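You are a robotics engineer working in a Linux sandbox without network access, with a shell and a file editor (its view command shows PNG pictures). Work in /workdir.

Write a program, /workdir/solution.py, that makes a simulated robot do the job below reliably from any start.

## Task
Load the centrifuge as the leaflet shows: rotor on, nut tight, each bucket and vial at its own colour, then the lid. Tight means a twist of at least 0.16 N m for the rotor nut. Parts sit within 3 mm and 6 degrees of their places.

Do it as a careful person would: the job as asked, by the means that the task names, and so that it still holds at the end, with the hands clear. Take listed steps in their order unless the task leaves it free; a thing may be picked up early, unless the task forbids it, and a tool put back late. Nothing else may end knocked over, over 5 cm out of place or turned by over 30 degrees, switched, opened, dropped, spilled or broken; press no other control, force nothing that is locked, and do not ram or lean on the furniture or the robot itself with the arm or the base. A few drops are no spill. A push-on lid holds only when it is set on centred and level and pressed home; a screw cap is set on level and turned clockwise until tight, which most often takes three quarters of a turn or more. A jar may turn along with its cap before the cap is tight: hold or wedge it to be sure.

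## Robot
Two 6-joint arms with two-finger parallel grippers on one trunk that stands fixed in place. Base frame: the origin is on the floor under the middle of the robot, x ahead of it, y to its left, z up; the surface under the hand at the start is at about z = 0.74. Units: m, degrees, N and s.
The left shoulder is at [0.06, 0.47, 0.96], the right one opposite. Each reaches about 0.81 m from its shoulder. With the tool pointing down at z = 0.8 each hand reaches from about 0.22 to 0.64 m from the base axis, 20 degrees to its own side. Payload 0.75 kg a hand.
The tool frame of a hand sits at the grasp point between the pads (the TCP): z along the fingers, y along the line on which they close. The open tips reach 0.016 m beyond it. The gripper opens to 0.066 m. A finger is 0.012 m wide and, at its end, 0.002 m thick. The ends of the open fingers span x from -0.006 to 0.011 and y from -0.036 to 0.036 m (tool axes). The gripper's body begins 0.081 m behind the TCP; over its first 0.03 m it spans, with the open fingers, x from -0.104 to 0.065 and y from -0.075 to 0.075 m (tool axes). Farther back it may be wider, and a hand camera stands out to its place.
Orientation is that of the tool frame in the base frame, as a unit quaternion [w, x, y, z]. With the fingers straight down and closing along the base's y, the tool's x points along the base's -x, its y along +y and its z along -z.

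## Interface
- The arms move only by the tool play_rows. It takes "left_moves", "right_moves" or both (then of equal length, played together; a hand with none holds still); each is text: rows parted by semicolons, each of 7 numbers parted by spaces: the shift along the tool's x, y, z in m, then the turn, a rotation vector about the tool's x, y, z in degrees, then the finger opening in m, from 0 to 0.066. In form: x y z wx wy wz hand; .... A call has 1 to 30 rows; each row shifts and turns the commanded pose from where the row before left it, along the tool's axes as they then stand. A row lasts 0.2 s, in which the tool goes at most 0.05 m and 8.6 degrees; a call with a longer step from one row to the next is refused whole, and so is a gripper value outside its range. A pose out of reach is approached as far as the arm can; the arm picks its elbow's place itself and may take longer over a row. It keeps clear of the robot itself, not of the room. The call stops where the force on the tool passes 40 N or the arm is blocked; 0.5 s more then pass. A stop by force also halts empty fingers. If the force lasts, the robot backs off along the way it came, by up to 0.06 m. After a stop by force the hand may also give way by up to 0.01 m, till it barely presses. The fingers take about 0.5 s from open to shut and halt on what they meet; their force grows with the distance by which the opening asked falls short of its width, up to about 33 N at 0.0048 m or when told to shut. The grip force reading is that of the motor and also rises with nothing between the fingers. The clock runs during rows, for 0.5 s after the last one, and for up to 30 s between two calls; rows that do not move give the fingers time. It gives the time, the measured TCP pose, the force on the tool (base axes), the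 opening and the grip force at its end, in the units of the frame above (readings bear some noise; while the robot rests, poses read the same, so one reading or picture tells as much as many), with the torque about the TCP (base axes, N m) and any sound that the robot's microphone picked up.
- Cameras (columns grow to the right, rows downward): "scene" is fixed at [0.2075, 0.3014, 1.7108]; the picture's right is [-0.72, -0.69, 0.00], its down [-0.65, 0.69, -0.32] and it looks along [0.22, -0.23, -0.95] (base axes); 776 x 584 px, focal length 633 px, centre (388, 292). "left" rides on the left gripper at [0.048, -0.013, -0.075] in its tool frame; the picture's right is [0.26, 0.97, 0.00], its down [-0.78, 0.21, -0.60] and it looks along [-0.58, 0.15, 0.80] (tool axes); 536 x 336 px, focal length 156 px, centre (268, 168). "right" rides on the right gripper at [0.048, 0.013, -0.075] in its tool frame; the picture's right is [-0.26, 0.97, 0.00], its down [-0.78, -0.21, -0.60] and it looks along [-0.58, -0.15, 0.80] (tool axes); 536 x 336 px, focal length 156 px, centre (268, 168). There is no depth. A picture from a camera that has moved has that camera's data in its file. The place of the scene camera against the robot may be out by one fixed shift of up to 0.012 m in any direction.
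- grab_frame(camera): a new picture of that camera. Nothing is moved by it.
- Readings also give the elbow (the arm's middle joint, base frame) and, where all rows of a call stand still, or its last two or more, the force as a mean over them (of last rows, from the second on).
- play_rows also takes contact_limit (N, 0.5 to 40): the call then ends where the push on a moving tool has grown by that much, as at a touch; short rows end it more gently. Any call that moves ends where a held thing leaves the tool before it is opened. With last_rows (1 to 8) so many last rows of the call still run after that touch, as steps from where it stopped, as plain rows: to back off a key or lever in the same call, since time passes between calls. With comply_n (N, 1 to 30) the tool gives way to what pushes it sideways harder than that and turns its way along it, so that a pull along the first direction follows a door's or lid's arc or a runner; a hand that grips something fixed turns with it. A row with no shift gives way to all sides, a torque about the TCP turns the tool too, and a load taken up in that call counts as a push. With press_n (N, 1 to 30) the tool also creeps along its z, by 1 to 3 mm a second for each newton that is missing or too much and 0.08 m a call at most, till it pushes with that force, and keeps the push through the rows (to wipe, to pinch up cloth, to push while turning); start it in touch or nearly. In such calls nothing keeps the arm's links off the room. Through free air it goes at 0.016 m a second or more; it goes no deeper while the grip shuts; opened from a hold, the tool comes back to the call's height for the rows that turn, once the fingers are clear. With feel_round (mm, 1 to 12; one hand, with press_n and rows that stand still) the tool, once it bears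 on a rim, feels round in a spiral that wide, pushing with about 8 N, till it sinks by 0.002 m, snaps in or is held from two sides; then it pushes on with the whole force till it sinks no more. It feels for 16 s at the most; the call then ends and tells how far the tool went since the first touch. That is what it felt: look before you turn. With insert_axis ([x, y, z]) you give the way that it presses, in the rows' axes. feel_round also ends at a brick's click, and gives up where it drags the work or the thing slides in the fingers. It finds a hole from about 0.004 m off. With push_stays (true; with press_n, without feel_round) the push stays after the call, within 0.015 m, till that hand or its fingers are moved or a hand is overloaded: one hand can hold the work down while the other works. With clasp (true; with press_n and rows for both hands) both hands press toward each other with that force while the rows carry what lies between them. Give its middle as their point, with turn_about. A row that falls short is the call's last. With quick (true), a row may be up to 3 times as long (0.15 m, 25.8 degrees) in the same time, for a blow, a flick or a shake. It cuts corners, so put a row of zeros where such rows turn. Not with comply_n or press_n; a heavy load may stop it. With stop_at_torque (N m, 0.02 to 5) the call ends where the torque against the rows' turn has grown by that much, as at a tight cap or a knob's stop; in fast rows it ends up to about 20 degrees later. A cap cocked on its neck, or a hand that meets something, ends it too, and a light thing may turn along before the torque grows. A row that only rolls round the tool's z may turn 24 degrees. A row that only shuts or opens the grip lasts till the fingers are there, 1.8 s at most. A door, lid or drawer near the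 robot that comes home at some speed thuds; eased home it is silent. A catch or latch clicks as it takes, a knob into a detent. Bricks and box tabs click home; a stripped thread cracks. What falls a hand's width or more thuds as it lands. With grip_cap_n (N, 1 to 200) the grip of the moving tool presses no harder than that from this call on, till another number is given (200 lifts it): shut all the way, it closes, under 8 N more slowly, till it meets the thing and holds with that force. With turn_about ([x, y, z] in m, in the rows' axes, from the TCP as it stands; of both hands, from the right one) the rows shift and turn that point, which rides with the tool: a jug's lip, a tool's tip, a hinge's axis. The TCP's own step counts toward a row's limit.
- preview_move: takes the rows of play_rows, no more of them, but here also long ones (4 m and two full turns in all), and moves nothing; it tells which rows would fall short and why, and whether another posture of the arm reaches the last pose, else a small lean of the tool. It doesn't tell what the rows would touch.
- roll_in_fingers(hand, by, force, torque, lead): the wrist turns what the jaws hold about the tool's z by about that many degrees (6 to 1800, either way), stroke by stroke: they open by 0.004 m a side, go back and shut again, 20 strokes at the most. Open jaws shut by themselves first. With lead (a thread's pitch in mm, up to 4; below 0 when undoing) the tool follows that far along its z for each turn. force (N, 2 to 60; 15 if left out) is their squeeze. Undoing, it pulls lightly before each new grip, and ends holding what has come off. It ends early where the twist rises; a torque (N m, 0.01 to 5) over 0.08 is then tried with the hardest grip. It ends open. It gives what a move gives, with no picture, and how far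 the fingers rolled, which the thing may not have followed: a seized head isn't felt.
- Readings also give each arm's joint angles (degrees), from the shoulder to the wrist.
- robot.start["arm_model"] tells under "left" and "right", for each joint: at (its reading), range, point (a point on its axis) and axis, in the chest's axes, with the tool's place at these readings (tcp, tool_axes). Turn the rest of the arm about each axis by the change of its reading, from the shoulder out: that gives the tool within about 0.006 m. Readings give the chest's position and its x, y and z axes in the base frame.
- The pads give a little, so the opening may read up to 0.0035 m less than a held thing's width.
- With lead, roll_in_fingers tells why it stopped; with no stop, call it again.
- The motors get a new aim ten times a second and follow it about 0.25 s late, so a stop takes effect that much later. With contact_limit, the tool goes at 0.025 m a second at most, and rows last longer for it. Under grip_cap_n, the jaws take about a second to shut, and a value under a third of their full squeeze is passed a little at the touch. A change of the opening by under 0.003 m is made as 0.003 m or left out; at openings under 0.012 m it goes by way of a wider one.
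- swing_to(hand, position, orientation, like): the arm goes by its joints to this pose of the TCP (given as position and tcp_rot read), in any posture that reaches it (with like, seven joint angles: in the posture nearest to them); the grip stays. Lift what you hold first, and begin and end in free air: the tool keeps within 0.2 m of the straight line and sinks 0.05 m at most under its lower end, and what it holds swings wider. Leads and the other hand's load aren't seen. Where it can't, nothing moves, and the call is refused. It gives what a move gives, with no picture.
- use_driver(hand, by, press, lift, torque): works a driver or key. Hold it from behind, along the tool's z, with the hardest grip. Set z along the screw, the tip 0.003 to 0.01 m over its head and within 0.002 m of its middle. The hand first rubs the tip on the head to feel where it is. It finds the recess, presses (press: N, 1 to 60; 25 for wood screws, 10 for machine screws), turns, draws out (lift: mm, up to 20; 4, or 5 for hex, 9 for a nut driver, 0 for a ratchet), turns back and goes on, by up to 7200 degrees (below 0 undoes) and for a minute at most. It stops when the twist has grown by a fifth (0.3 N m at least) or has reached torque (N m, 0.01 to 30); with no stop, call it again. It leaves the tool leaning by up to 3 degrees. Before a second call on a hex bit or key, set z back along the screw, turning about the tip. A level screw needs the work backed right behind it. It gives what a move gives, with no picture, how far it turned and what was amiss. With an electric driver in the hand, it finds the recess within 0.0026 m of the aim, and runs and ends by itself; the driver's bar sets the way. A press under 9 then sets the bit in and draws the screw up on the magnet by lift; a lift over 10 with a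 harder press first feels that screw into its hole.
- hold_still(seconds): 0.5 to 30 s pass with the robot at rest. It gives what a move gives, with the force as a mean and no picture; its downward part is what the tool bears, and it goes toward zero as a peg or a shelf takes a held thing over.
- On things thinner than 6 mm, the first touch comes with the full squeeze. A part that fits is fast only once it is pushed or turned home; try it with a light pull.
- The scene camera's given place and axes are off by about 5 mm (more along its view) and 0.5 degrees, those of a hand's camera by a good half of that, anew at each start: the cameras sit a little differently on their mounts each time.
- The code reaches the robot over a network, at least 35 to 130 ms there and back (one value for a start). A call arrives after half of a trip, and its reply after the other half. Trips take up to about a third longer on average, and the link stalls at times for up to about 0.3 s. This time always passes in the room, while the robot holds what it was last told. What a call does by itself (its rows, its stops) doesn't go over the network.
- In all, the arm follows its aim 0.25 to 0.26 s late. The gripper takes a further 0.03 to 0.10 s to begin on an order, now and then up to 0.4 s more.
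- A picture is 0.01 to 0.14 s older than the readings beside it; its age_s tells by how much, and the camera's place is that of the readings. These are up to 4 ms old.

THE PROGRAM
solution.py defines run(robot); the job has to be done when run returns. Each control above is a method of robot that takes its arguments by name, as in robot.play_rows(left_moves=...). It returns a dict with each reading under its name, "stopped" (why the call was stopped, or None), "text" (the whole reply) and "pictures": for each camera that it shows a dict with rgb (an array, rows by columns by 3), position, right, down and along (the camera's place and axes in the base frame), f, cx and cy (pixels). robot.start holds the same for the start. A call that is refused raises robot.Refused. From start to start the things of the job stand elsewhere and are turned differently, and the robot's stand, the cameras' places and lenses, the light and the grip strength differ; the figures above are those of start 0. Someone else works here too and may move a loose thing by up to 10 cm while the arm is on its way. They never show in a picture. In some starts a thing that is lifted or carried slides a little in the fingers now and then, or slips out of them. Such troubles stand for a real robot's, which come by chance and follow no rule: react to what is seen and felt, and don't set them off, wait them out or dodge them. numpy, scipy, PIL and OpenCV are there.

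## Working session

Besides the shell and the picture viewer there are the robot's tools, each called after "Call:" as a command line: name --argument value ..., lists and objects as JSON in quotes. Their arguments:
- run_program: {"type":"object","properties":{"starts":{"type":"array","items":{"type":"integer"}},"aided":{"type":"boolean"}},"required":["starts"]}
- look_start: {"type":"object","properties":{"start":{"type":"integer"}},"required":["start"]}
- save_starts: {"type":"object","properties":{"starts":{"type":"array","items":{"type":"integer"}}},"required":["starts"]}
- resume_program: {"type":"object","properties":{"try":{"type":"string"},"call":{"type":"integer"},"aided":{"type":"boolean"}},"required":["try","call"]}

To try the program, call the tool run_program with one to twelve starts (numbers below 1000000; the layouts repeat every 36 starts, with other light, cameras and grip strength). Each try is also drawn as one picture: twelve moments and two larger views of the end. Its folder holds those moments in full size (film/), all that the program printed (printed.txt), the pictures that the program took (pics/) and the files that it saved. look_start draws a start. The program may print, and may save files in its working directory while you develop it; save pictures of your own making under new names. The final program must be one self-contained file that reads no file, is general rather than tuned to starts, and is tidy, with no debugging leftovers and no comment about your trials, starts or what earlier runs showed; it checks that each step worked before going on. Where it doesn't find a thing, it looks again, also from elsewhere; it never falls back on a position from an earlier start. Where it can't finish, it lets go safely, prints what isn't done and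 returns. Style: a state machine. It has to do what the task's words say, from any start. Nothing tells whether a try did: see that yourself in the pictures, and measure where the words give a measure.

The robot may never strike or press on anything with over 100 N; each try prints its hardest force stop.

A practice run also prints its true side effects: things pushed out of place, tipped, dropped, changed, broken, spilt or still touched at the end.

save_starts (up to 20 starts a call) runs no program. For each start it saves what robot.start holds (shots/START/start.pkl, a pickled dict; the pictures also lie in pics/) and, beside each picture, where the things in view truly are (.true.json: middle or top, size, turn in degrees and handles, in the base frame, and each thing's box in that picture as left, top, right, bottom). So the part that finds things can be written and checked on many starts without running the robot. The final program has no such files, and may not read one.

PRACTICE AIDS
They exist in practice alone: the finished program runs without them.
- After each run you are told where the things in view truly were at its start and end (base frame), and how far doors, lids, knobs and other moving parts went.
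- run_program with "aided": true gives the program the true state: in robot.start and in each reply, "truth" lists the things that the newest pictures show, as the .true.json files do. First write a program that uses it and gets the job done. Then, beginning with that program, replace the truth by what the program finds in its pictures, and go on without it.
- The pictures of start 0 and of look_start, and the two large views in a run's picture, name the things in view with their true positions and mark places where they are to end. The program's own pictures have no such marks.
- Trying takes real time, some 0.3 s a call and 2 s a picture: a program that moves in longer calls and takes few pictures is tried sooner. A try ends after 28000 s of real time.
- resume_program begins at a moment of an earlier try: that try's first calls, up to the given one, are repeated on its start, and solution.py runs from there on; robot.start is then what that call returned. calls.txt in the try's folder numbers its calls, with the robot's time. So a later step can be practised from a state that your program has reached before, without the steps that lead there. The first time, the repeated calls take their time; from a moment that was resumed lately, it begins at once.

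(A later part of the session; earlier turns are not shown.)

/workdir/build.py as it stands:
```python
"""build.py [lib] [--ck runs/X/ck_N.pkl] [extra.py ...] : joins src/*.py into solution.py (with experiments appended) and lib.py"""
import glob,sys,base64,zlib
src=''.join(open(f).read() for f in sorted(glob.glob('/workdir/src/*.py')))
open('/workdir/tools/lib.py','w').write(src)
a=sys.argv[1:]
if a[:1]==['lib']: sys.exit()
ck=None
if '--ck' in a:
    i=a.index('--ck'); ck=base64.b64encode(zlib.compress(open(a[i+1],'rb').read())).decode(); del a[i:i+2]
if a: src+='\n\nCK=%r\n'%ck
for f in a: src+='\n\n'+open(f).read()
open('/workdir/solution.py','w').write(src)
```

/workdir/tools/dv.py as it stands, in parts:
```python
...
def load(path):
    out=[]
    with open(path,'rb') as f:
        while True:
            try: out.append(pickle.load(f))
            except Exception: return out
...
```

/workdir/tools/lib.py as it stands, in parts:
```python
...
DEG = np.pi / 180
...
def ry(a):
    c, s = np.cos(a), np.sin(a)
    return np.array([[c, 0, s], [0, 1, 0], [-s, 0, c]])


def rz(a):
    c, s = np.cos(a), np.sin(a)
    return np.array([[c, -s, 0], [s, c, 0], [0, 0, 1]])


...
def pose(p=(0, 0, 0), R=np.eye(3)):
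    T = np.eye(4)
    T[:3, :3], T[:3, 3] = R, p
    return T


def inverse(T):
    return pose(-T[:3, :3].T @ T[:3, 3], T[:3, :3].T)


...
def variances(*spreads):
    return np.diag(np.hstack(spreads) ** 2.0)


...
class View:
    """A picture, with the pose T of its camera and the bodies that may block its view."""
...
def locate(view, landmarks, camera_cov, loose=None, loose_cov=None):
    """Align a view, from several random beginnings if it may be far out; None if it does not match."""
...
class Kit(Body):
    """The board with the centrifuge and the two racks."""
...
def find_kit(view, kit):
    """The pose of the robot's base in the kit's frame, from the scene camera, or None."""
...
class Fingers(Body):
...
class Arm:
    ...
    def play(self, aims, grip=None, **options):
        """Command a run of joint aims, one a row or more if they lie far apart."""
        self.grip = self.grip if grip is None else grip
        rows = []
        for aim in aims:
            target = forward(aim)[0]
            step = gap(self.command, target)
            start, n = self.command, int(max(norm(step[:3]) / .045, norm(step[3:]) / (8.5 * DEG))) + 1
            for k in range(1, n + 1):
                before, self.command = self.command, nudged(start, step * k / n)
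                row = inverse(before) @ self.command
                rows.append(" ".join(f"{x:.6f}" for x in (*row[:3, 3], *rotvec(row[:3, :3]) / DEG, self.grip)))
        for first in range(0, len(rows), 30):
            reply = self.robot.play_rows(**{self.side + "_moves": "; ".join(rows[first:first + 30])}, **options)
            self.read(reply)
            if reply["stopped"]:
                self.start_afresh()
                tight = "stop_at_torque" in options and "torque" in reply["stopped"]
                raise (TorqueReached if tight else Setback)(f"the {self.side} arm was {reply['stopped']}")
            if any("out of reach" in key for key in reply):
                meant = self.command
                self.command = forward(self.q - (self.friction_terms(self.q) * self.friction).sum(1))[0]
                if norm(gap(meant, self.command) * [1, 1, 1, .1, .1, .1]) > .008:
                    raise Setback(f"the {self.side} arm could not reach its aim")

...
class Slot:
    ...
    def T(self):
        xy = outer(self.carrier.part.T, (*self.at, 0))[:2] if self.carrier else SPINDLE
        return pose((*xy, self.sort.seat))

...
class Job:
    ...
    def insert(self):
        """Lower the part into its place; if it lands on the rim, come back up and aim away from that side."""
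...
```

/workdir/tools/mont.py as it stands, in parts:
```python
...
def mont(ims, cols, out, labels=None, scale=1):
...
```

```bash
cd /workdir && cat exp/harness.py && cat tools/brief.sh && ls tools && cat tools/dv.py
```

```text
import pickle,io,base64,zlib,builtins,traceback,time
np.set_printoptions(precision=1, suppress=True, linewidth=200)
MOST_SETBACKS=6; MAXREAL=3400
class Rec:
    def __init__(s, robot):
        s._r, s.start, s.Refused = robot, robot.start, robot.Refused
        s.f = open('log.pkl', 'wb'); pickle.dump(('start', {}, robot.start), s.f); s.n = 0; s.real=0; s.t0=time.time(); s.last = robot.start
    def __getattr__(s, name):
        def call(**k):
            t0=time.time()
            if t0-s.t0>MAXREAL: raise KeyboardInterrupt
            try: r = getattr(s._r, name)(**k)
            except s.Refused as e: tr('REFUSED',name,str(e)[:300]); raise
            s.n += 1; s.real+=time.time()-t0
            if 'time' in r: s.last = r
            if name!='grab_frame':
                r2={a:b for a,b in r.items() if a!='pictures'}
                odd=[(a,b) for a,b in r.items() if not a.startswith(('left_','right_','chest')) and a not in('text','pictures','truth','time') and b and 'joints allow' not in a and a!='stops so far']
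                if odd: tr('   !!',str(odd)[:300])
            else: r2=r
            pickle.dump((name, k, r2, s.n), s.f); s.f.flush(); return r
        return call
VIEWS=open('views.pkl','wb'); TRACE=open('trace.txt','w'); REC=None
def tr(*a): builtins.print('%3d'%(REC.n if REC else 0),*a,file=TRACE,flush=True)
def desc(bs): return [(type(b).__name__,getattr(b,'colour',None),b.T,getattr(b,'opening',None)) for b in bs]
def dbg(v,bodies,tag=''):
    pickle.dump(dict(n=REC.n,tag=tag,T=v.T,bodies=desc(bodies),blockers=desc(v.blockers)),VIEWS); VIEWS.flush()
def ck(obj):
    class P(pickle.Pickler):
        def persistent_id(s,o):
            if o is REC: return 'robot'
            if isinstance(o,type) and o.__module__==Kit.__module__: return 'cls:'+o.__name__
            if o is Transfer: return 'cls:Transfer'
    with open('ck_%d.pkl'%REC.n,'wb') as f: P(f).dump((REC.n,obj))
Part.__getstate__=lambda s:{**s.__dict__,'views':[]}
def unck():
    class U(pickle.Unpickler):
        def persistent_load(s,i): return REC if i=='robot' else globals()[i[4:]]
    REC.n,obj=U(io.BytesIO(zlib.decompress(base64.b64decode(CK)))).load(); return obj
def mm(x): return str(np.round(np.array(x)*1000,1))
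def pp(p): return '%s%s t%.0f d%.0f'%(p,(p.middle*1000).round(),tilt(p.T)/DEG,p.detail)
def around(cls,name):
    def deco(f):
        orig=getattr(cls,name); setattr(cls,name,lambda s,*a,**k:f(orig,s,*a,**k))
    return deco
FITS=[]
_align=align
def align(*a,**k): f=_align(*a,**k); FITS.append(f); return f
@around(Arm,'read')
def _(o,a,r):
    o(a,r); a.force,a.torque=np.array(r[a.side+'_ft_force']),np.array(r[a.side+'_ft_torque'])
@around(Cell,'look')
def _(o,c,a,part=None,cov=None):
    t0=a.tool; p0=part.T if part else None; del FITS[:]
    try: v,seen=o(c,a,part,cov)
    except Setback: tr('  look FAILED',['%d/%d'%(f.hits[0],f.samples[0]) for f in FITS]); raise
    f=FITS[-1]; e=gap(t0,a.tool)
    s='  look%s %d/%d d'%('2'*(len(FITS)>1),f.hits[0],f.samples[0])+mm(e[:3])+'%.1f'%(norm(e[3:])/DEG)
    if part: s+=' %s %d/%d '%(part.kind,f.hits[1],f.samples[1])+mm(f.step[6:9])+'%.1f'%(norm(f.step[9:])/DEG)+' z%.1f'%(part.T[2,3]*1000)
    tr(s); dbg(v,[c.kit]+[p for p in (part,) if p]); return v,seen
@around(Cell,'look_in_hand')
def _(o,c,a,v):
    h0,k0=c.in_hand,c.as_taken; del FITS[:]; o(c,a,v); e=gap(c.as_taken,c.in_hand)
    s='    held '+' '.join('%d/%d'%(f.hits[1],f.samples[1]) for f in FITS)+mm(e[:3])+str(e[3:]/DEG)
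    if k0 is not c.as_taken: e=gap(k0,c.as_taken); s+=' SLID'+mm(e[:3])+str(e[3:]/DEG)
    if JOB.state in('insert','set_down'): s+=' off'+mm(gap(JOB.target(),c.held.T)[:3])+'t%.1f'%(tilt(c.held.T)/DEG)
    tr(s); T=c.held.T; c.held.T=v.T@inverse(a.mount)@c.in_hand; dbg(v,[c.kit,c.held]+([JOB.slot.carrier.part] if JOB.slot.carrier and JOB.state=='insert' else [])); c.held.T=T
@around(Cell,'take_stock')
def _(o,c,v,*a):
    old=list(c.parts); o(c,v,*a)
    tr('  stock -',[pp(p) for p in old if p not in c.parts and not any(str(q)==str(p) and norm(q.middle-p.middle)<.004 and abs(tilt(p.T)-tilt(q.T))<.15 for q in c.parts)],
       '+',[pp(p) for p in c.parts if p not in old and not any(str(q)==str(p) and norm(q.middle-p.middle)<.004 and abs(tilt(p.T)-tilt(q.T))<.15 for q in old)])
    dbg(v,[c.kit]+c.parts)
@around(Arm,'move')
def _(o,a,*P,**k):
    o(a,*P,**k); e=gap(P[-1],a.tool); tr('  move err' if k.get('free',True) else '  STAB err',mm(e[:3]),'%.1f'%(norm(e[3:])/DEG),'F',a.force,'tq%.2f'%a.torque[2],'op%.1f'%(a.opening*1000))
def state(name):
    @around(Job,name)
    def _(o,j):
        j.state=name
        if name in('choose','insert'): ck(j)
        tr('==',name,'t%.0f'%REC.last['time'],pp(j.part) if name in('approach','check') else '')
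        if name=='approach':
            g=j.transfer; tr('  plan',g.arm.side,'lean %.0f cost %.1f op%.0f'%(np.arcsin(-g.hold[2,0])/DEG,g.cost,g.opening*1000),mm(g.target[:3,3]),g.height,g.final)
        try: return o(j)
        except (Setback,REC.Refused) as e: tr('SETBACK',e); raise
for n in 'survey review search choose approach grasp set_down insert release check tighten recover put_aside put_back finish'.split(): state(n)
def resume(j):
    return getattr(j,j.state)
def run(robot):
    global REC,JOB
    REC=Rec(robot); JOB=unck() if CK else Job(REC)
    if CK:
        first=resume(JOB); survey=JOB.survey
        def once(): del JOB.survey; return first()
        JOB.survey=once
    try: JOB.run()
    except KeyboardInterrupt: tr('CUT'); builtins.print('cut')
    except Exception: tr(traceback.format_exc()); builtins.print(traceback.format_exc()[-600:])
    tr('END real %.0f of %.0f'%(REC.real,time.time()-REC.t0),JOB.setbacks)
#!/bin/bash
# brief.sh 026 : setbacks and oddities of a batch
cd /workdir/tools
for r in $(ls ../runs | grep "^$1"); do python sum.py $r | grep -E '^#|!!|TIGHTEN|END|CUT|Error| \[.*\]  ?\+|look2' | sed 's/slid\[[^]]*\]\[[^]]*\]/s/g; s/stopped in row . (.* hand): //' | cut -c1-${2:-230}; done
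ba0.py
ba1.py
ba2.py
ba_finger.py
brief.sh
col.py
data.py
det.py
dims.py
dims2.py
dv.py
e1.py
e2.py
e3.py
e4.py
ed.py
exp_head.py
first.py
geo.py
held.py
ih2.py
inhand.py
jfit.py
joints.py
kin.py
lib.py
lib_old.py
lid.py
lid2.py
lid3.py
lidfit.py
mont.py
mv.py
nutv.py
path.py
probe.py
reg.py
resid.py
routes.py
slots.py
sum.py
t1.py
t2.py
t3.py
t4.py
t5.py
t6.py
import sys,pickle,json,time
sys.path.insert(0,'/workdir/tools')
from lib import *
import lib
from mont import mont
from geo import truth,start
np.set_printoptions(precision=2,suppress=True,linewidth=200)
def kit_true(s):
    b=[t for t in truth(s) if 'white centri' in t['name']][0]; R=rz((b['yaw']+90)*DEG)
    return pose(np.r_[b['centre'][:2],.75]-R@[.0225,0,0],R)
def overlay(v,bodies,k=1,box=None,gamma=.8,pts=None):
    im=cv2.resize((255*np.clip(v.rgb/255,0,1)**gamma).astype(np.uint8),None,fx=k,fy=k,interpolation=cv2.INTER_CUBIC)
    P=[v.project(v.edges_of(b)[:,:3]) for b in bodies]+([pts] if pts is not None else [])
    for i,U in enumerate(P):
        for u in (U+.5)*k-.5:
            if abs(u).max()<1e4: cv2.circle(im,(int(u[0]*16),int(u[1]*16)),8 if k<3 else 14,[(255,255,0),(0,255,255),(255,0,255)][min(i,2)],-1,cv2.LINE_AA,4)
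    if box is not None:
        x0,y0,x1,y1=[int(b) for b in box]; out=np.zeros(((y1-y0)*k,(x1-x0)*k,3),np.uint8); c=im[max(0,y0*k):max(0,y1*k),max(0,x0*k):max(0,x1*k)]
        out[max(0,-y0*k):max(0,-y0*k)+c.shape[0],max(0,-x0*k):max(0,-x0*k)+c.shape[1]]=c; im=out
    return im
KINDS={'rotor':Rotor,'nut':Nut,'bucket':Bucket,'vial':Vial,'lid':Lid}
def true_parts(things,K):
    out=[]
    for t in things:
        n=t['name'].split()
        if n[-1] in KINDS and 'size' in t:
            p=KINDS[n[-1]](None,n[0] if n[0] in COLOURS else None); p.info=t
            c=inner(K,np.array(t['centre'])); R=rz((t['yaw']+90)*DEG-heading(K)) if n[-1]=='rotor' else np.eye(3)
            p.T=pose(c-R[:,2]*p.height/2,R); out.append(p)
    return out
class Fake:
    class Refused(Exception): pass
    def __init__(s,st): s.start=st
def load(path):
    out=[]
    with open(path,'rb') as f:
        while True:
            try: out.append(pickle.load(f))
            except Exception: return out
def loadlog(run):
    L=load(f'/workdir/runs/{run}/log.pkl'); return {(e[3] if len(e)>3 else i):e for i,e in enumerate(L)}
def mk(d):
    n,col,T,op=d
    if n=='Kit': return Kit()
    if n=='Fingers': return Fingers(T,op)
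    return getattr(lib,n)(T,col)
def getview(L,d):
    v=View(list(L[d['n']][2]['pictures'].values())[0]); v.T=d['T']; v.blockers=[mk(b) for b in d['blockers']]
    bs=[]
    for b in d['bodies']:
        same=[x for x,y in zip(v.blockers,d['blockers']) if y[0]==b[0] and np.allclose(y[2],b[2])]
        bs.append(same[0] if same else mk(b))
    return v,bs
def show(run,ns,k=2,box=(140,20,400,230),cols=3,marks=True,out='view/a.png',gamma=.8):
    L=loadlog(run); V={d['n']:d for d in load(f'/workdir/runs/{run}/views.pkl')}; ims=[]
    for n in ns:
        if n in V: v,bs=getview(L,V[n])
        else: v,bs=View(list(L[n][2]['pictures'].values())[0]),[]
        ims.append(overlay(v,bs if marks else [],k,box,gamma))
    mont(ims,cols,'/workdir/'+out,ns)
def loadck(run,n):
    class U(pickle.Unpickler):
        def persistent_load(s,i): return None if i=='robot' else getattr(lib,i[4:])
    return U(open(f'/workdir/runs/{run}/ck_{n}.pkl','rb')).load()[1]
```

```bash
cd /workdir/runs/040_start721 && sed -n '232,300p;370,412p' calls.txt | tr '\n' ';' | sed 's/play_rows/p/g; s/grab_frame/G/g'; echo; ls pics | grep png | tr '\n' ' ' | cut -c1-4000; cat pics/$(ls pics | grep json | sed -n 150p); cat /workdir/tools/mont.py
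```

```text
232 364.3 s G;233 367.7 s p;234 367.9 s G;235 384.4 s p;236 391.1 s p;237 392.6 s p;238 392.7 s G;239 405.7 s p;240 411.0 s p;241 411.1 s G;242 427.7 s p;243 433.4 s p;244 433.6 s G;245 448.2 s p;246 453.5 s p;247 453.6 s G;248 459.8 s p;249 462.0 s p;250 466.9 s p;251 467.8 s swing_to;252 468.8 s swing_to;253 468.9 s G;254 475.0 s p;255 475.1 s G;256 480.2 s p;257 480.3 s G;258 500.3 s p;259 503.0 s p;260 503.1 s G;261 513.4 s p;262 513.5 s G;263 528.8 s p;264 528.9 s G;265 539.9 s p;266 542.7 s p;267 542.9 s G;268 551.9 s p;269 554.1 s p;270 559.0 s p;271 560.8 s swing_to;272 562.7 s swing_to;273 562.8 s G;274 570.7 s p;275 570.8 s G;276 583.5 s p;277 584.4 s p;278 584.5 s G;279 598.5 s p;280 601.4 s p;281 601.5 s G;282 621.7 s p;283 623.7 s p;284 623.8 s G;285 639.3 s p;286 642.1 s p;287 648.9 s p;288 650.5 s p;289 650.7 s G;290 670.8 s p;291 672.2 s p;292 672.3 s G;293 678.6 s p;294 680.8 s p;295 687.6 s p;296 693.2 s p;297 694.1 s swing_to;298 694.9 s swing_to;299 695.0 s G;300 700.9 s p;370 795.7 s G;371 797.6 s p;372 798.7 s p;373 799.9 s p;374 803.8 s p;375 805.0 s p;376 808.5 s p;377 808.6 s G;378 809.7 s p;379 810.9 s p;380 812.1 s p;381 814.4 s p;382 819.4 s p;383 821.3 s swing_to;384 823.1 s swing_to;385 823.3 s G;386 830.9 s p;387 831.0 s G;388 834.4 s p;389 834.5 s G;390 836.2 s p;391 837.3 s p;392 838.5 s p;393 839.5 s p;394 841.9 s p;395 846.7 s p;396 847.6 s swing_to;397 849.5 s swing_to;398 849.6 s G;399 855.9 s p;400 856.0 s G;401 861.5 s p;402 861.6 s G;403 862.8 s p;404 864.4 s p;405 865.4 s p;406 866.6 s p;407 867.8 s p;408 870.1 s p;409 876.7 s p;410 880.4 s p;411 882.2 s swing_to;412 884.1 s swing_to;
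000_left.png 000_right.png 000_scene.png 003_scene.png 004_left.png 005_right.png 008_left.png 010_left.png 015_right.png 018_right.png 021_right.png 023_right.png 025_right.png 030_right.png 032_right.png 035_right.png 037_right.png 039_right.png 042_right.png 045_right.png 049_left.png 052_left.png 054_left.png 059_left.png 061_left.png 064_left.png 066_left.png 069_left.png 072_left.png 075_left.png 079_left.png 081_left.png 084_left.png 088_left.png 090_left.png 094_left.png 097_left.png 099_left.png 102_left.png 105_left.png 109_left.png 112_left.png 114_left.png 118_left.png 120_left.png 130_scene.png 132_left.png 135_left.png 139_left.png 142_left.png 145_left.png 147_left.png 150_left.png 152_left.png 155_left.png 157_left.png 161_left.png 163_left.png 165_left.png 167_left.png 170_left.png 173_left.png 175_left.png 177_left.png 180_left.png 182_left.png 185_left.png 187_left.png 190_left.png 192_left.png 195_left.png 198_left.png 200_left.png 204_left.png 207_left.png 209_left.png 212_left.png 215_left.png 217_left.png 221_left.png 224_left.png 226_left.png 229_left.png 232_left.png 234_left.png 237_left.png 241_left.png 243_left.png 246_left.png 249_left.png 251_left.png 255_left.png 258_left.png 260_left.png 262_left.png 265_left.png 267_left.png 272_right.png 276_left.png 280_right.png 284_left.png 290_scene.png 292_left.png 294_left.png 298_left.png 300_left.png 303_left.png 306_left.png 313_scene.png 315_left.png 318_left.png 322_left.png 325_left.png 331_right.png 334_right.png 342_scene.png 344_left.png 346_left.png 349_left.png 352_left.png 354_left.png 356_left.png 358_left.png 360_left.png 362_left.png 365_left.png 367_left.png 370_left.png 373_left.png 375_left.png 378_left.png 381_left.png 383_left.png 386_left.png 389_left.png 392_left.png 395_left.png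 398_left.png 400_left.png 403_left.png 406_left.png 408_left.png 410_left.png 413_left.png 415_left.png 422_left.png 431_scene.png 433_left.png 435_left.png 444_scene.png 446_left.png 448_left.png 459_scene.png 461_left.png 463_left.png 472_scene.png 474_left.png 477_right.png 485_right.png 493_scene.png 495_left.png 497_left.png 503_left.png 508_left.png 513_left.png 521_scene.png 523_left.png 525_left.png 532_left.png 541_scene.png 543_left.png 545_left.png 553_left.png 560_scene.png 562_left.png 565_left.png 573_scene.png 575_left.png 578_left.png 588_scene.png 590_left.png 592_left.png 598_left.png 603_left.png 608_left.png 613_left.png 618_left.png 623_left.png 628_left.png 634_left.png 641_scene.png 643_left.png 647_right.png 654_right.png 663_scene.png 665_left.png 667_left.png 675_left.png 682_scene.png 684_left.png 686_left.png 695_scene.png 697_left.png 700_right.png 708_right.png 716_scene.png 718_left.png 720_left.png 727_left.png 732_left.png 740_scene.png 742_left.png 745_left.png 752_left.png 760_scene.png 762_left.png 764_left.png 772_left.png 779_scene.png 781_left.png 785_right.png 796_scene.png 798_left.png 801_left.png 808_left.png 813_left.png 821_scene.png 823_left.png 826_right.png 833_right.png 
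{"position": [0.3185, 0.1811, 1.7843], "right": [-0.5232, -0.8522, 0.0], "down": [-0.8151, 0.5005, -0.2919], "along": [0.2488, -0.1527, -0.9564], "f": 696.3, "cx": 388.0, "cy": 292.0, "age_s": 0.078}import sys, numpy as np
from PIL import Image, ImageDraw
def mont(ims, cols, out, labels=None, scale=1):
    ims=[Image.fromarray(np.ascontiguousarray(i)) if isinstance(i,np.ndarray) else i for i in ims]
    if scale!=1: ims=[i.resize((int(i.width*scale),int(i.height*scale)),Image.BICUBIC) for i in ims]
    w=max(i.width for i in ims);h=max(i.height for i in ims)
    rows=(len(ims)+cols-1)//cols
    M=Image.new('RGB',(w*cols,h*rows))
    for k,i in enumerate(ims):
        i=i.convert('RGB').copy()
        ImageDraw.Draw(i).text((3,3),str(labels[k] if labels else k),fill='yellow')
        M.paste(i,((k%cols)*w,(k//cols)*h))
    M.save(out)
if __name__=='__main__':
    mont([Image.open(f) for f in sys.argv[3:]],int(sys.argv[1]),sys.argv[2],[f.split('/')[-1] for f in sys.argv[3:]])
```

```bash
cd /workdir/runs/040_start721/pics && python ../../../tools/mont.py 3 /workdir/view/a.png 255_left.png 258_left.png 265_left.png 272_right.png 276_left.png 284_left.png 298_left.png 306_left.png 318_left.png 322_left.png 325_left.png 334_right.png && python ../../../tools/mont.py 3 /workdir/view/b.png 408_left.png 413_left.png 415_left.png 422_left.png 435_left.png 448_left.png 477_right.png 485_right.png 497_left.png
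```

```text
(no output)
```

View /workdir/view/a.png

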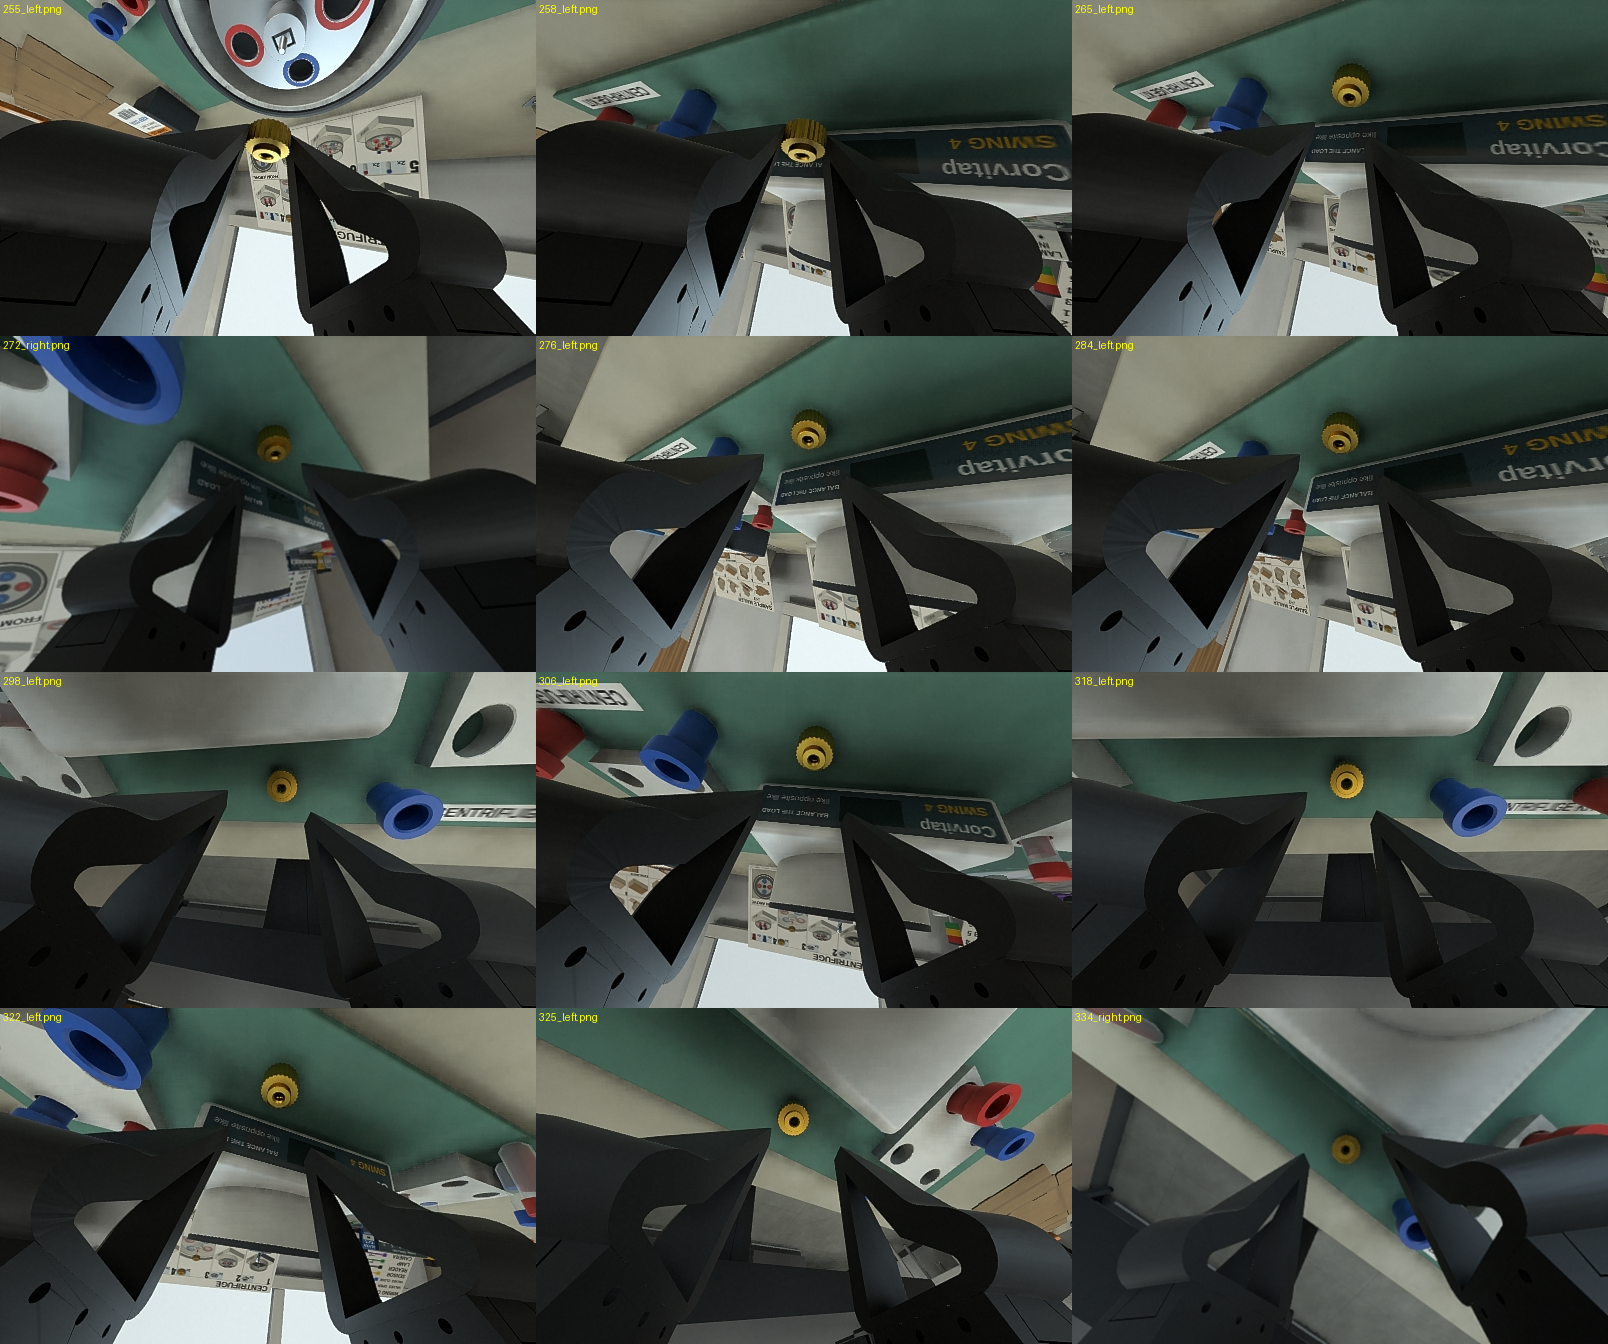

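View /workdir/view/b.png

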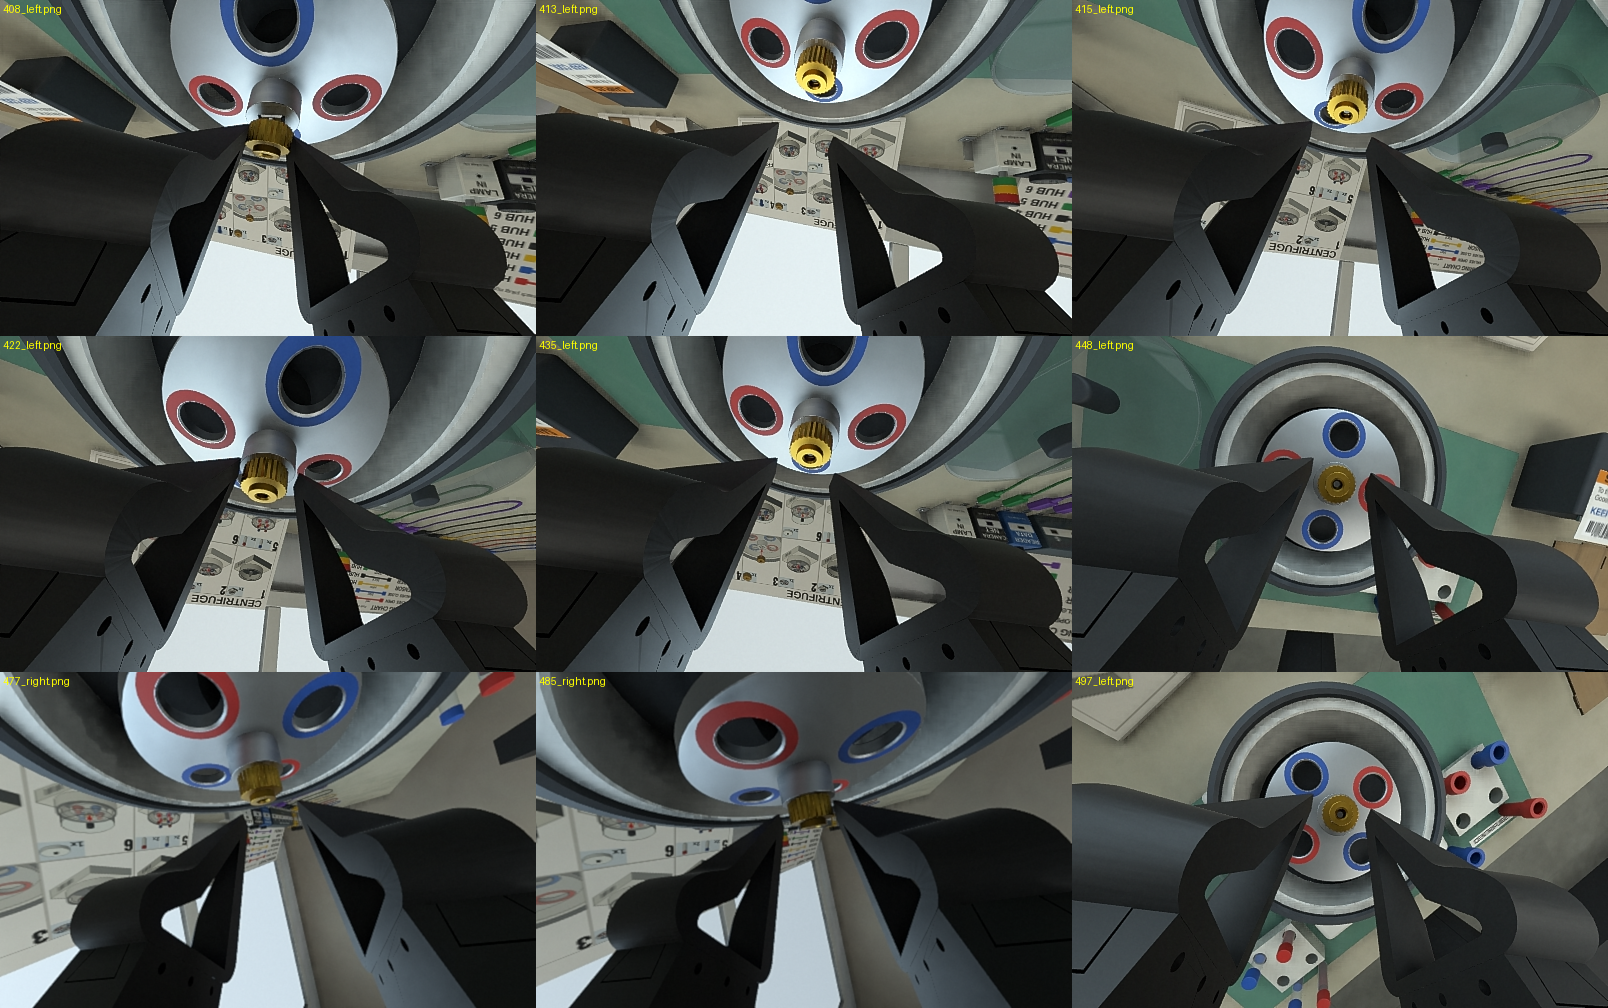

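```bash
cd /workdir/runs/040_start721/pics && python - <<'E'
import sys; sys.path.insert(0,'/workdir/tools')
from mont import mont
from PIL import Image
import glob
fs=[f for f in sorted(glob.glob('*.png')) if 88<=int(f[:3])<=255 and 'scene' not in f]
print(len(fs))
ims=[Image.open(f).crop((190,40,350,200)).resize((240,240),Image.BICUBIC) for f in fs]
mont(ims[:35],7,'/workdir/view/a.png',fs[:35]); mont(ims[35:],7,'/workdir/view/b.png',fs[35:])
E
```

```text
58
```

View /workdir/view/a.png

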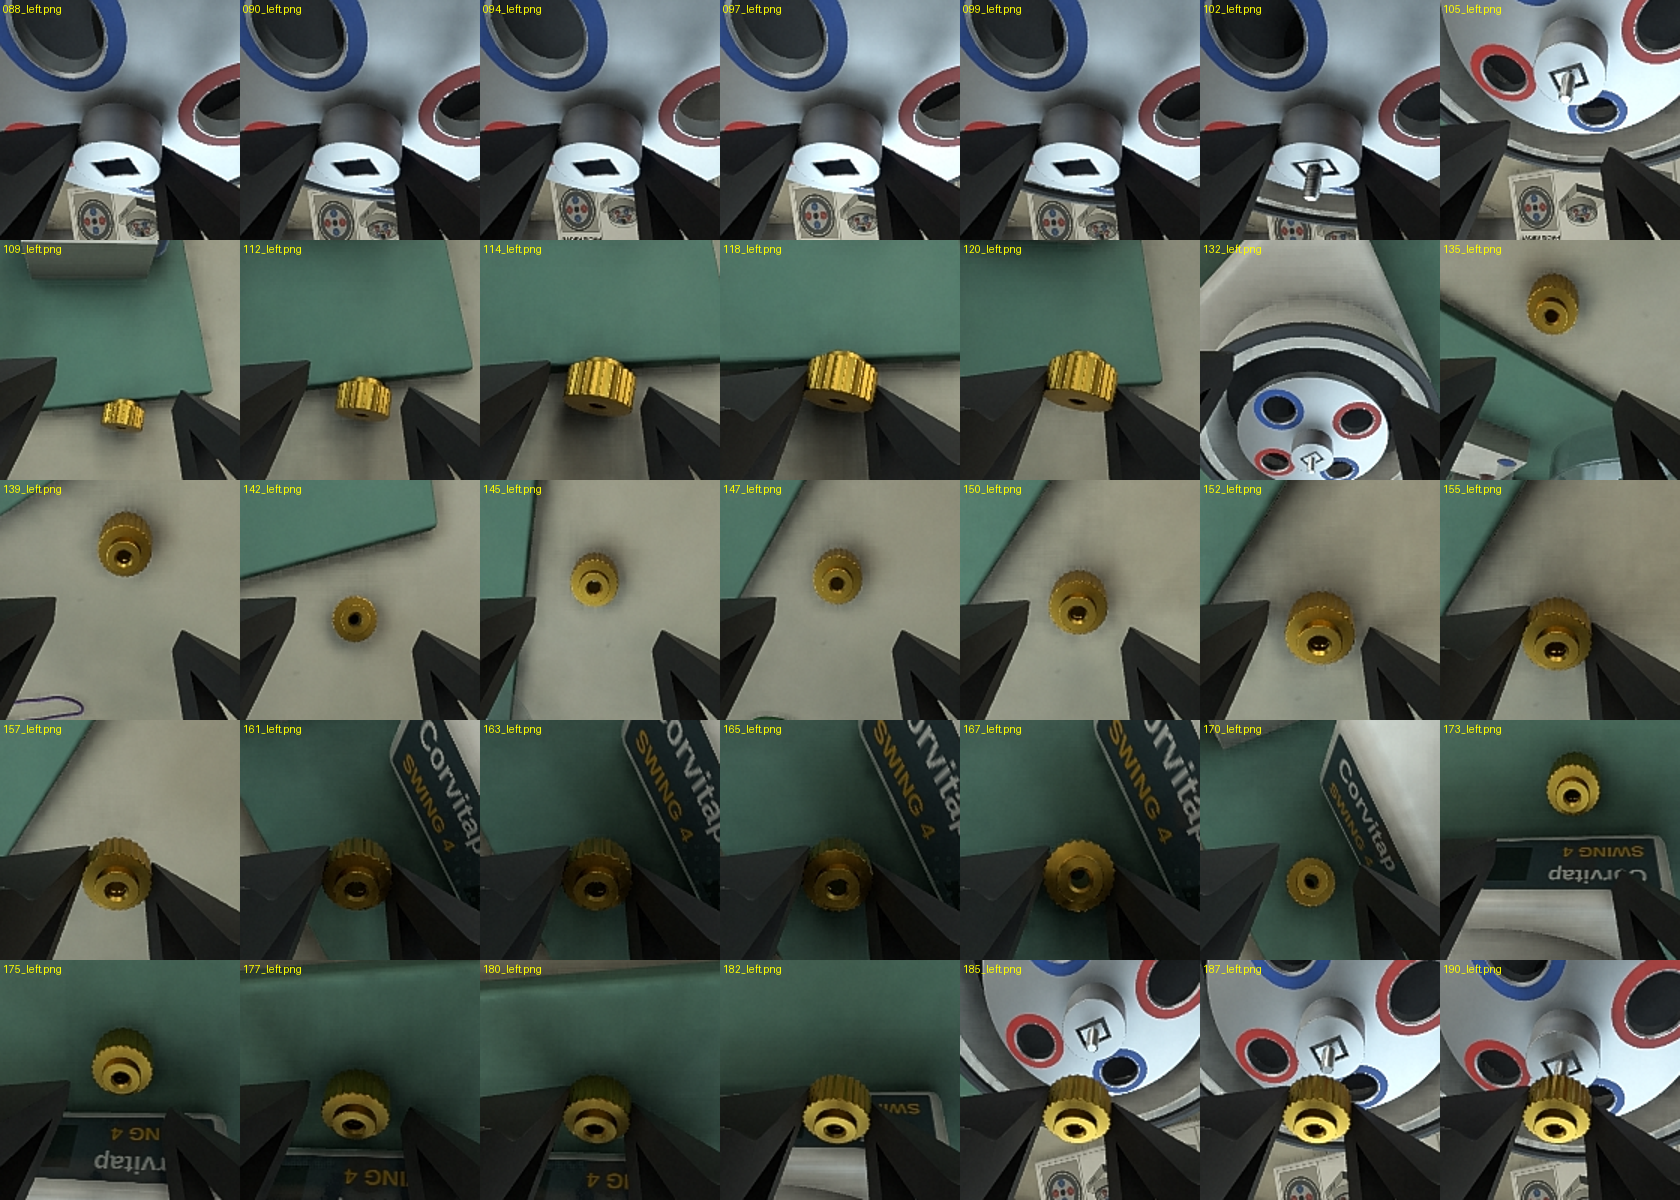

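```bash
cd /workdir/runs && for r in 040_*; do echo $r $(grep swing_to $r/calls.txt | awk 'NR%2==0{printf "%s ",$1}'); done; cat ../tools/ed.py; cat ../tools/nutv.py | head -60; ls ../exp
```

```text
040_start720 2 217
040_start721 2 108 252 272 298 384 397 412 425 446 473 493 512 525 540 592 614 633 646 667 691 711 730 747 772
040_start722 2 45 67 402
040_start723 2 214
040_start724 2 361
040_start725 2 359
040_start726 2 295
040_start727 2 217
040_start728 2 201
040_start729 2 352
040_start730 2 23 361
040_start731 2 209
def sub(f,a,b):
    f='/workdir/'+f if not f.startswith('/') else f
    s=open(f).read(); assert s.count(a)==1,(f,a,s.count(a)); open(f,'w').write(s.replace(a,b))
def between(f,a,b,new):
    f='/workdir/'+f; s=open(f).read(); assert s.count(a)==1,(f,a,s.count(a)); i=s.index(a); j=s.index(b,i) if b else len(s); open(f,'w').write(s[:i]+new+s[j:])
G,V,K,P,S,A,PL,C,J=['src/%s.py'%n for n in '10_geometry 20_vision 30_kit 40_parts 45_search 50_arm 60_plan 70_cell 80_job'.split()]
from dv import *
run=sys.argv[1]; ns=eval(sys.argv[2]); kind=sys.argv[3] if len(sys.argv)>3 else 'rotor nut'
L=loadlog(run); V=load(f'/workdir/runs/{run}/views.pkl'); ims=[]; lab=[]
for n in ns:
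    d=[d for d in V if d['n']==n][-1]; v,bs=getview(L,d); b=[b for b in bs if getattr(b,'kind','')==kind]
    if not b: continue
    u=v.project(b[0].middle); r=30
    for marks in (0,1): ims.append(overlay(v,b[:1]*marks,4,(u[0]-r,u[1]-r,u[0]+r,u[1]+r))); lab.append('%d t%.0f'%(n,tilt(b[0].T)/DEG))
mont(ims,6,'/workdir/view/a.png',lab)
e1.py
e2.py
e3.py
e4.py
e5.py
e6.py
e7.py
e8.py
e9.py
harness.py
nut.py
prev.py
```

```bash
cd /workdir/runs/040_start721/pics && python - <<'E'
import sys; sys.path.insert(0,'/workdir/tools')
from mont import mont
from PIL import Image
L=[('135',(250,50,300,100)),('142',(240,108,290,158)),('145',(238,83,288,133)),('152',(236,105,300,169)),('167',(238,112,302,176)),('173',(245,60,305,120)),('182',(238,108,302,172)),('318',(250,85,300,135))]
ims=[Image.open(f+'_left.png').crop(b).resize((380,380),Image.BICUBIC) for f,b in L]
mont(ims,4,'/workdir/view/a.png',[f for f,_ in L])
E
```

```text
(no output)
```

View /workdir/view/a.png

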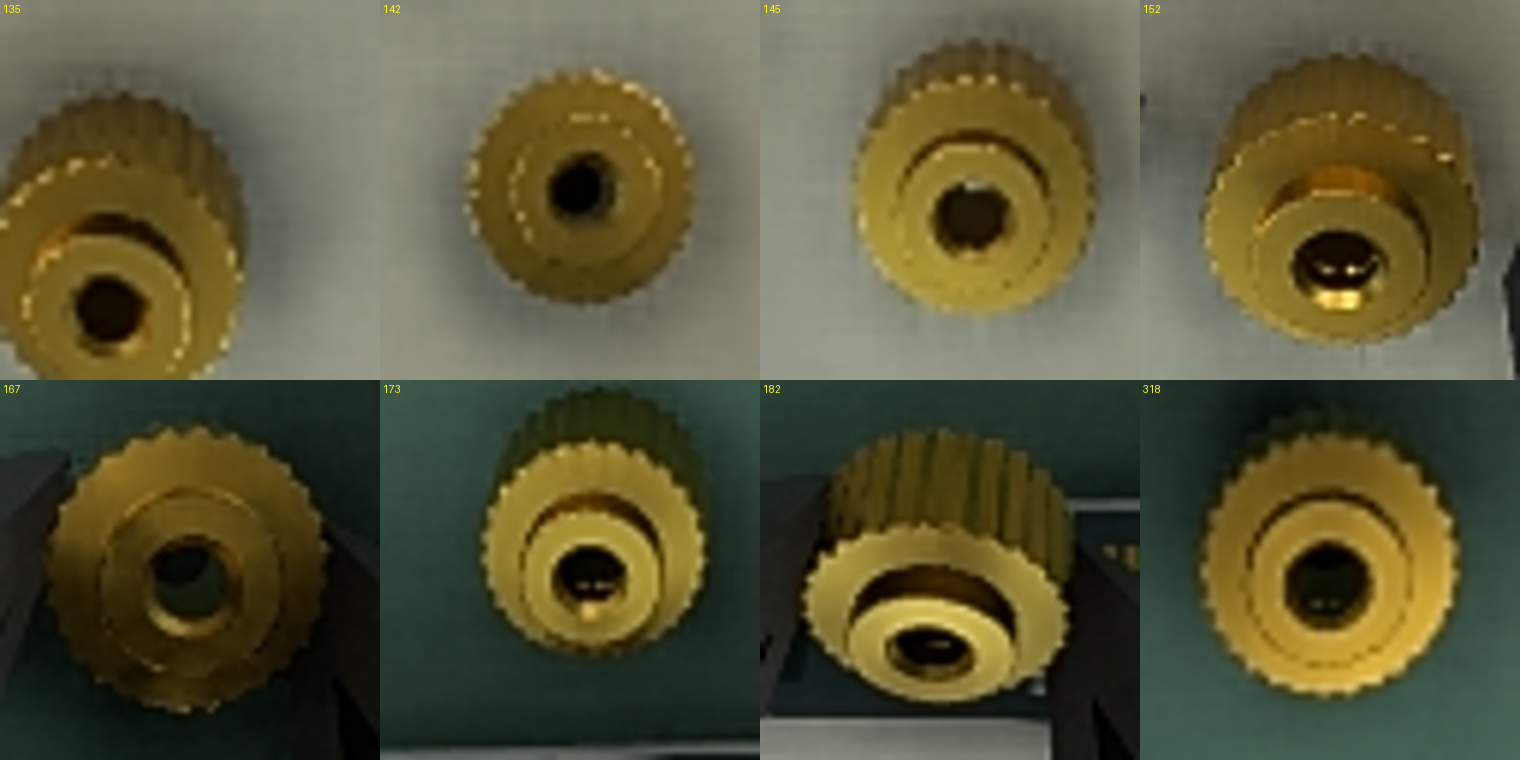

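```bash
cd /workdir/tools && python ../build.py lib && cat > flip1.py <<'E'
from dv import *
from PIL import Image
import glob
D='/workdir/runs/040_start721/pics/'
def pic(n):
    f=glob.glob(D+'%03d_*.png'%n)[0]; d=json.load(open(f[:-3]+'json')); d['rgb']=np.array(Image.open(f).convert('RGB')); return d,f
kit=Kit(); base=find_kit(View(pic(130)[0]),kit)
out={}
for n in (130,290,313,342):
    v=View(pic(n)[0]); find_kit(v,kit); v.blockers=[kit]; out[n]=v
for n in (109,112,135,139,142,145,147,150,152,170,173,175,265,267,272,276,280,284,298,300,303,306,315,318,322,325,331,334,349,352):
    d,f=pic(n); v=View(d); sign=1 if 'left' in f else -1
    mount=pose((.048,-.013*sign,-.075),rz(-14.84*DEG*sign)@ry(-36.62*DEG)@rz(90*DEG))
    v.T=base@v.given; v.blockers=[Fingers(v.T@inverse(mount),.048),kit]
    fit=locate(v,[kit],variances([.01]*3,[3*DEG]*3))
    print(n,fit and (fit.hits,fit.samples))
    if fit: v.blockers[0].T=v.T@inverse(mount); out[n]=v
pickle.dump({n:(pic(n)[0],v.T) for n,v in out.items()},open('/workdir/view/flip721.pkl','wb'))
E
time python flip1.py | tr '\n' ' '
```

```text
109 ((np.int64(104), np.int64(0)), (np.int64(118), np.int64(0))) 112 ((np.int64(26), np.int64(0)), (np.int64(37), np.int64(0))) 135 ((np.int64(73), np.int64(0)), (np.int64(94), np.int64(0))) 139 None 142 None 145 ((np.int64(51), np.int64(0)), (np.int64(66), np.int64(0))) 147 ((np.int64(31), np.int64(0)), (np.int64(40), np.int64(0))) 150 None 152 None 170 ((np.int64(69), np.int64(0)), (np.int64(80), np.int64(0))) 173 ((np.int64(157), np.int64(0)), (np.int64(168), np.int64(0))) 175 ((np.int64(88), np.int64(0)), (np.int64(101), np.int64(0))) 265 ((np.int64(50), np.int64(0)), (np.int64(53), np.int64(0))) 267 ((np.int64(54), np.int64(0)), (np.int64(65), np.int64(0))) 272 ((np.int64(62), np.int64(0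)), (np.int64(95), np.int64(0))) 276 ((np.int64(59), np.int64(0)), (np.int64(66), np.int64(0))) 280 ((np.int64(66), np.int64(0)), (np.int64(118), np.int64(0))) 284 ((np.int64(49), np.int64(0)), (np.int64(58), np.int64(0))) 298 ((np.int64(83), np.int64(0)), (np.int64(122), np.int64(0))) 300 ((np.int64(102), np.int64(0)), (np.int64(127), np.int64(0))) 303 ((np.int64(109), np.int64(0)), (np.int64(131), np.int64(0))) 306 ((np.int64(49), np.int64(0)), (np.int64(88), np.int64(0))) 315 ((np.int64(138), np.int64(0)), (np.int64(194), np.int64(0))) 318 ((np.int64(93), np.int64(0)), (np.int64(125), np.int64(0))) 322 ((np.int64(64), np.int64(0)), (np.int64(103), np.int64(0))) 325 ((np.int64(143), np.int64(0)), (np.int64(197), np.int64(0))) 331 ((np.int64(98), np.int64(0)), (np.int64(146), np.int64(0))) 334 ((np.int64(61), np.int64(0)), (np.int64(78), np.int64(0))) 349 ((np.int64(71), np.int64(0)), (np.int64(108), np.int64(0))) 352 ((np.int64(56), np.int64(0)), (np.int64(71), np.int64(0))) 
real	0m18.587s
user	0m34.005s
sys	0m0.418s
```

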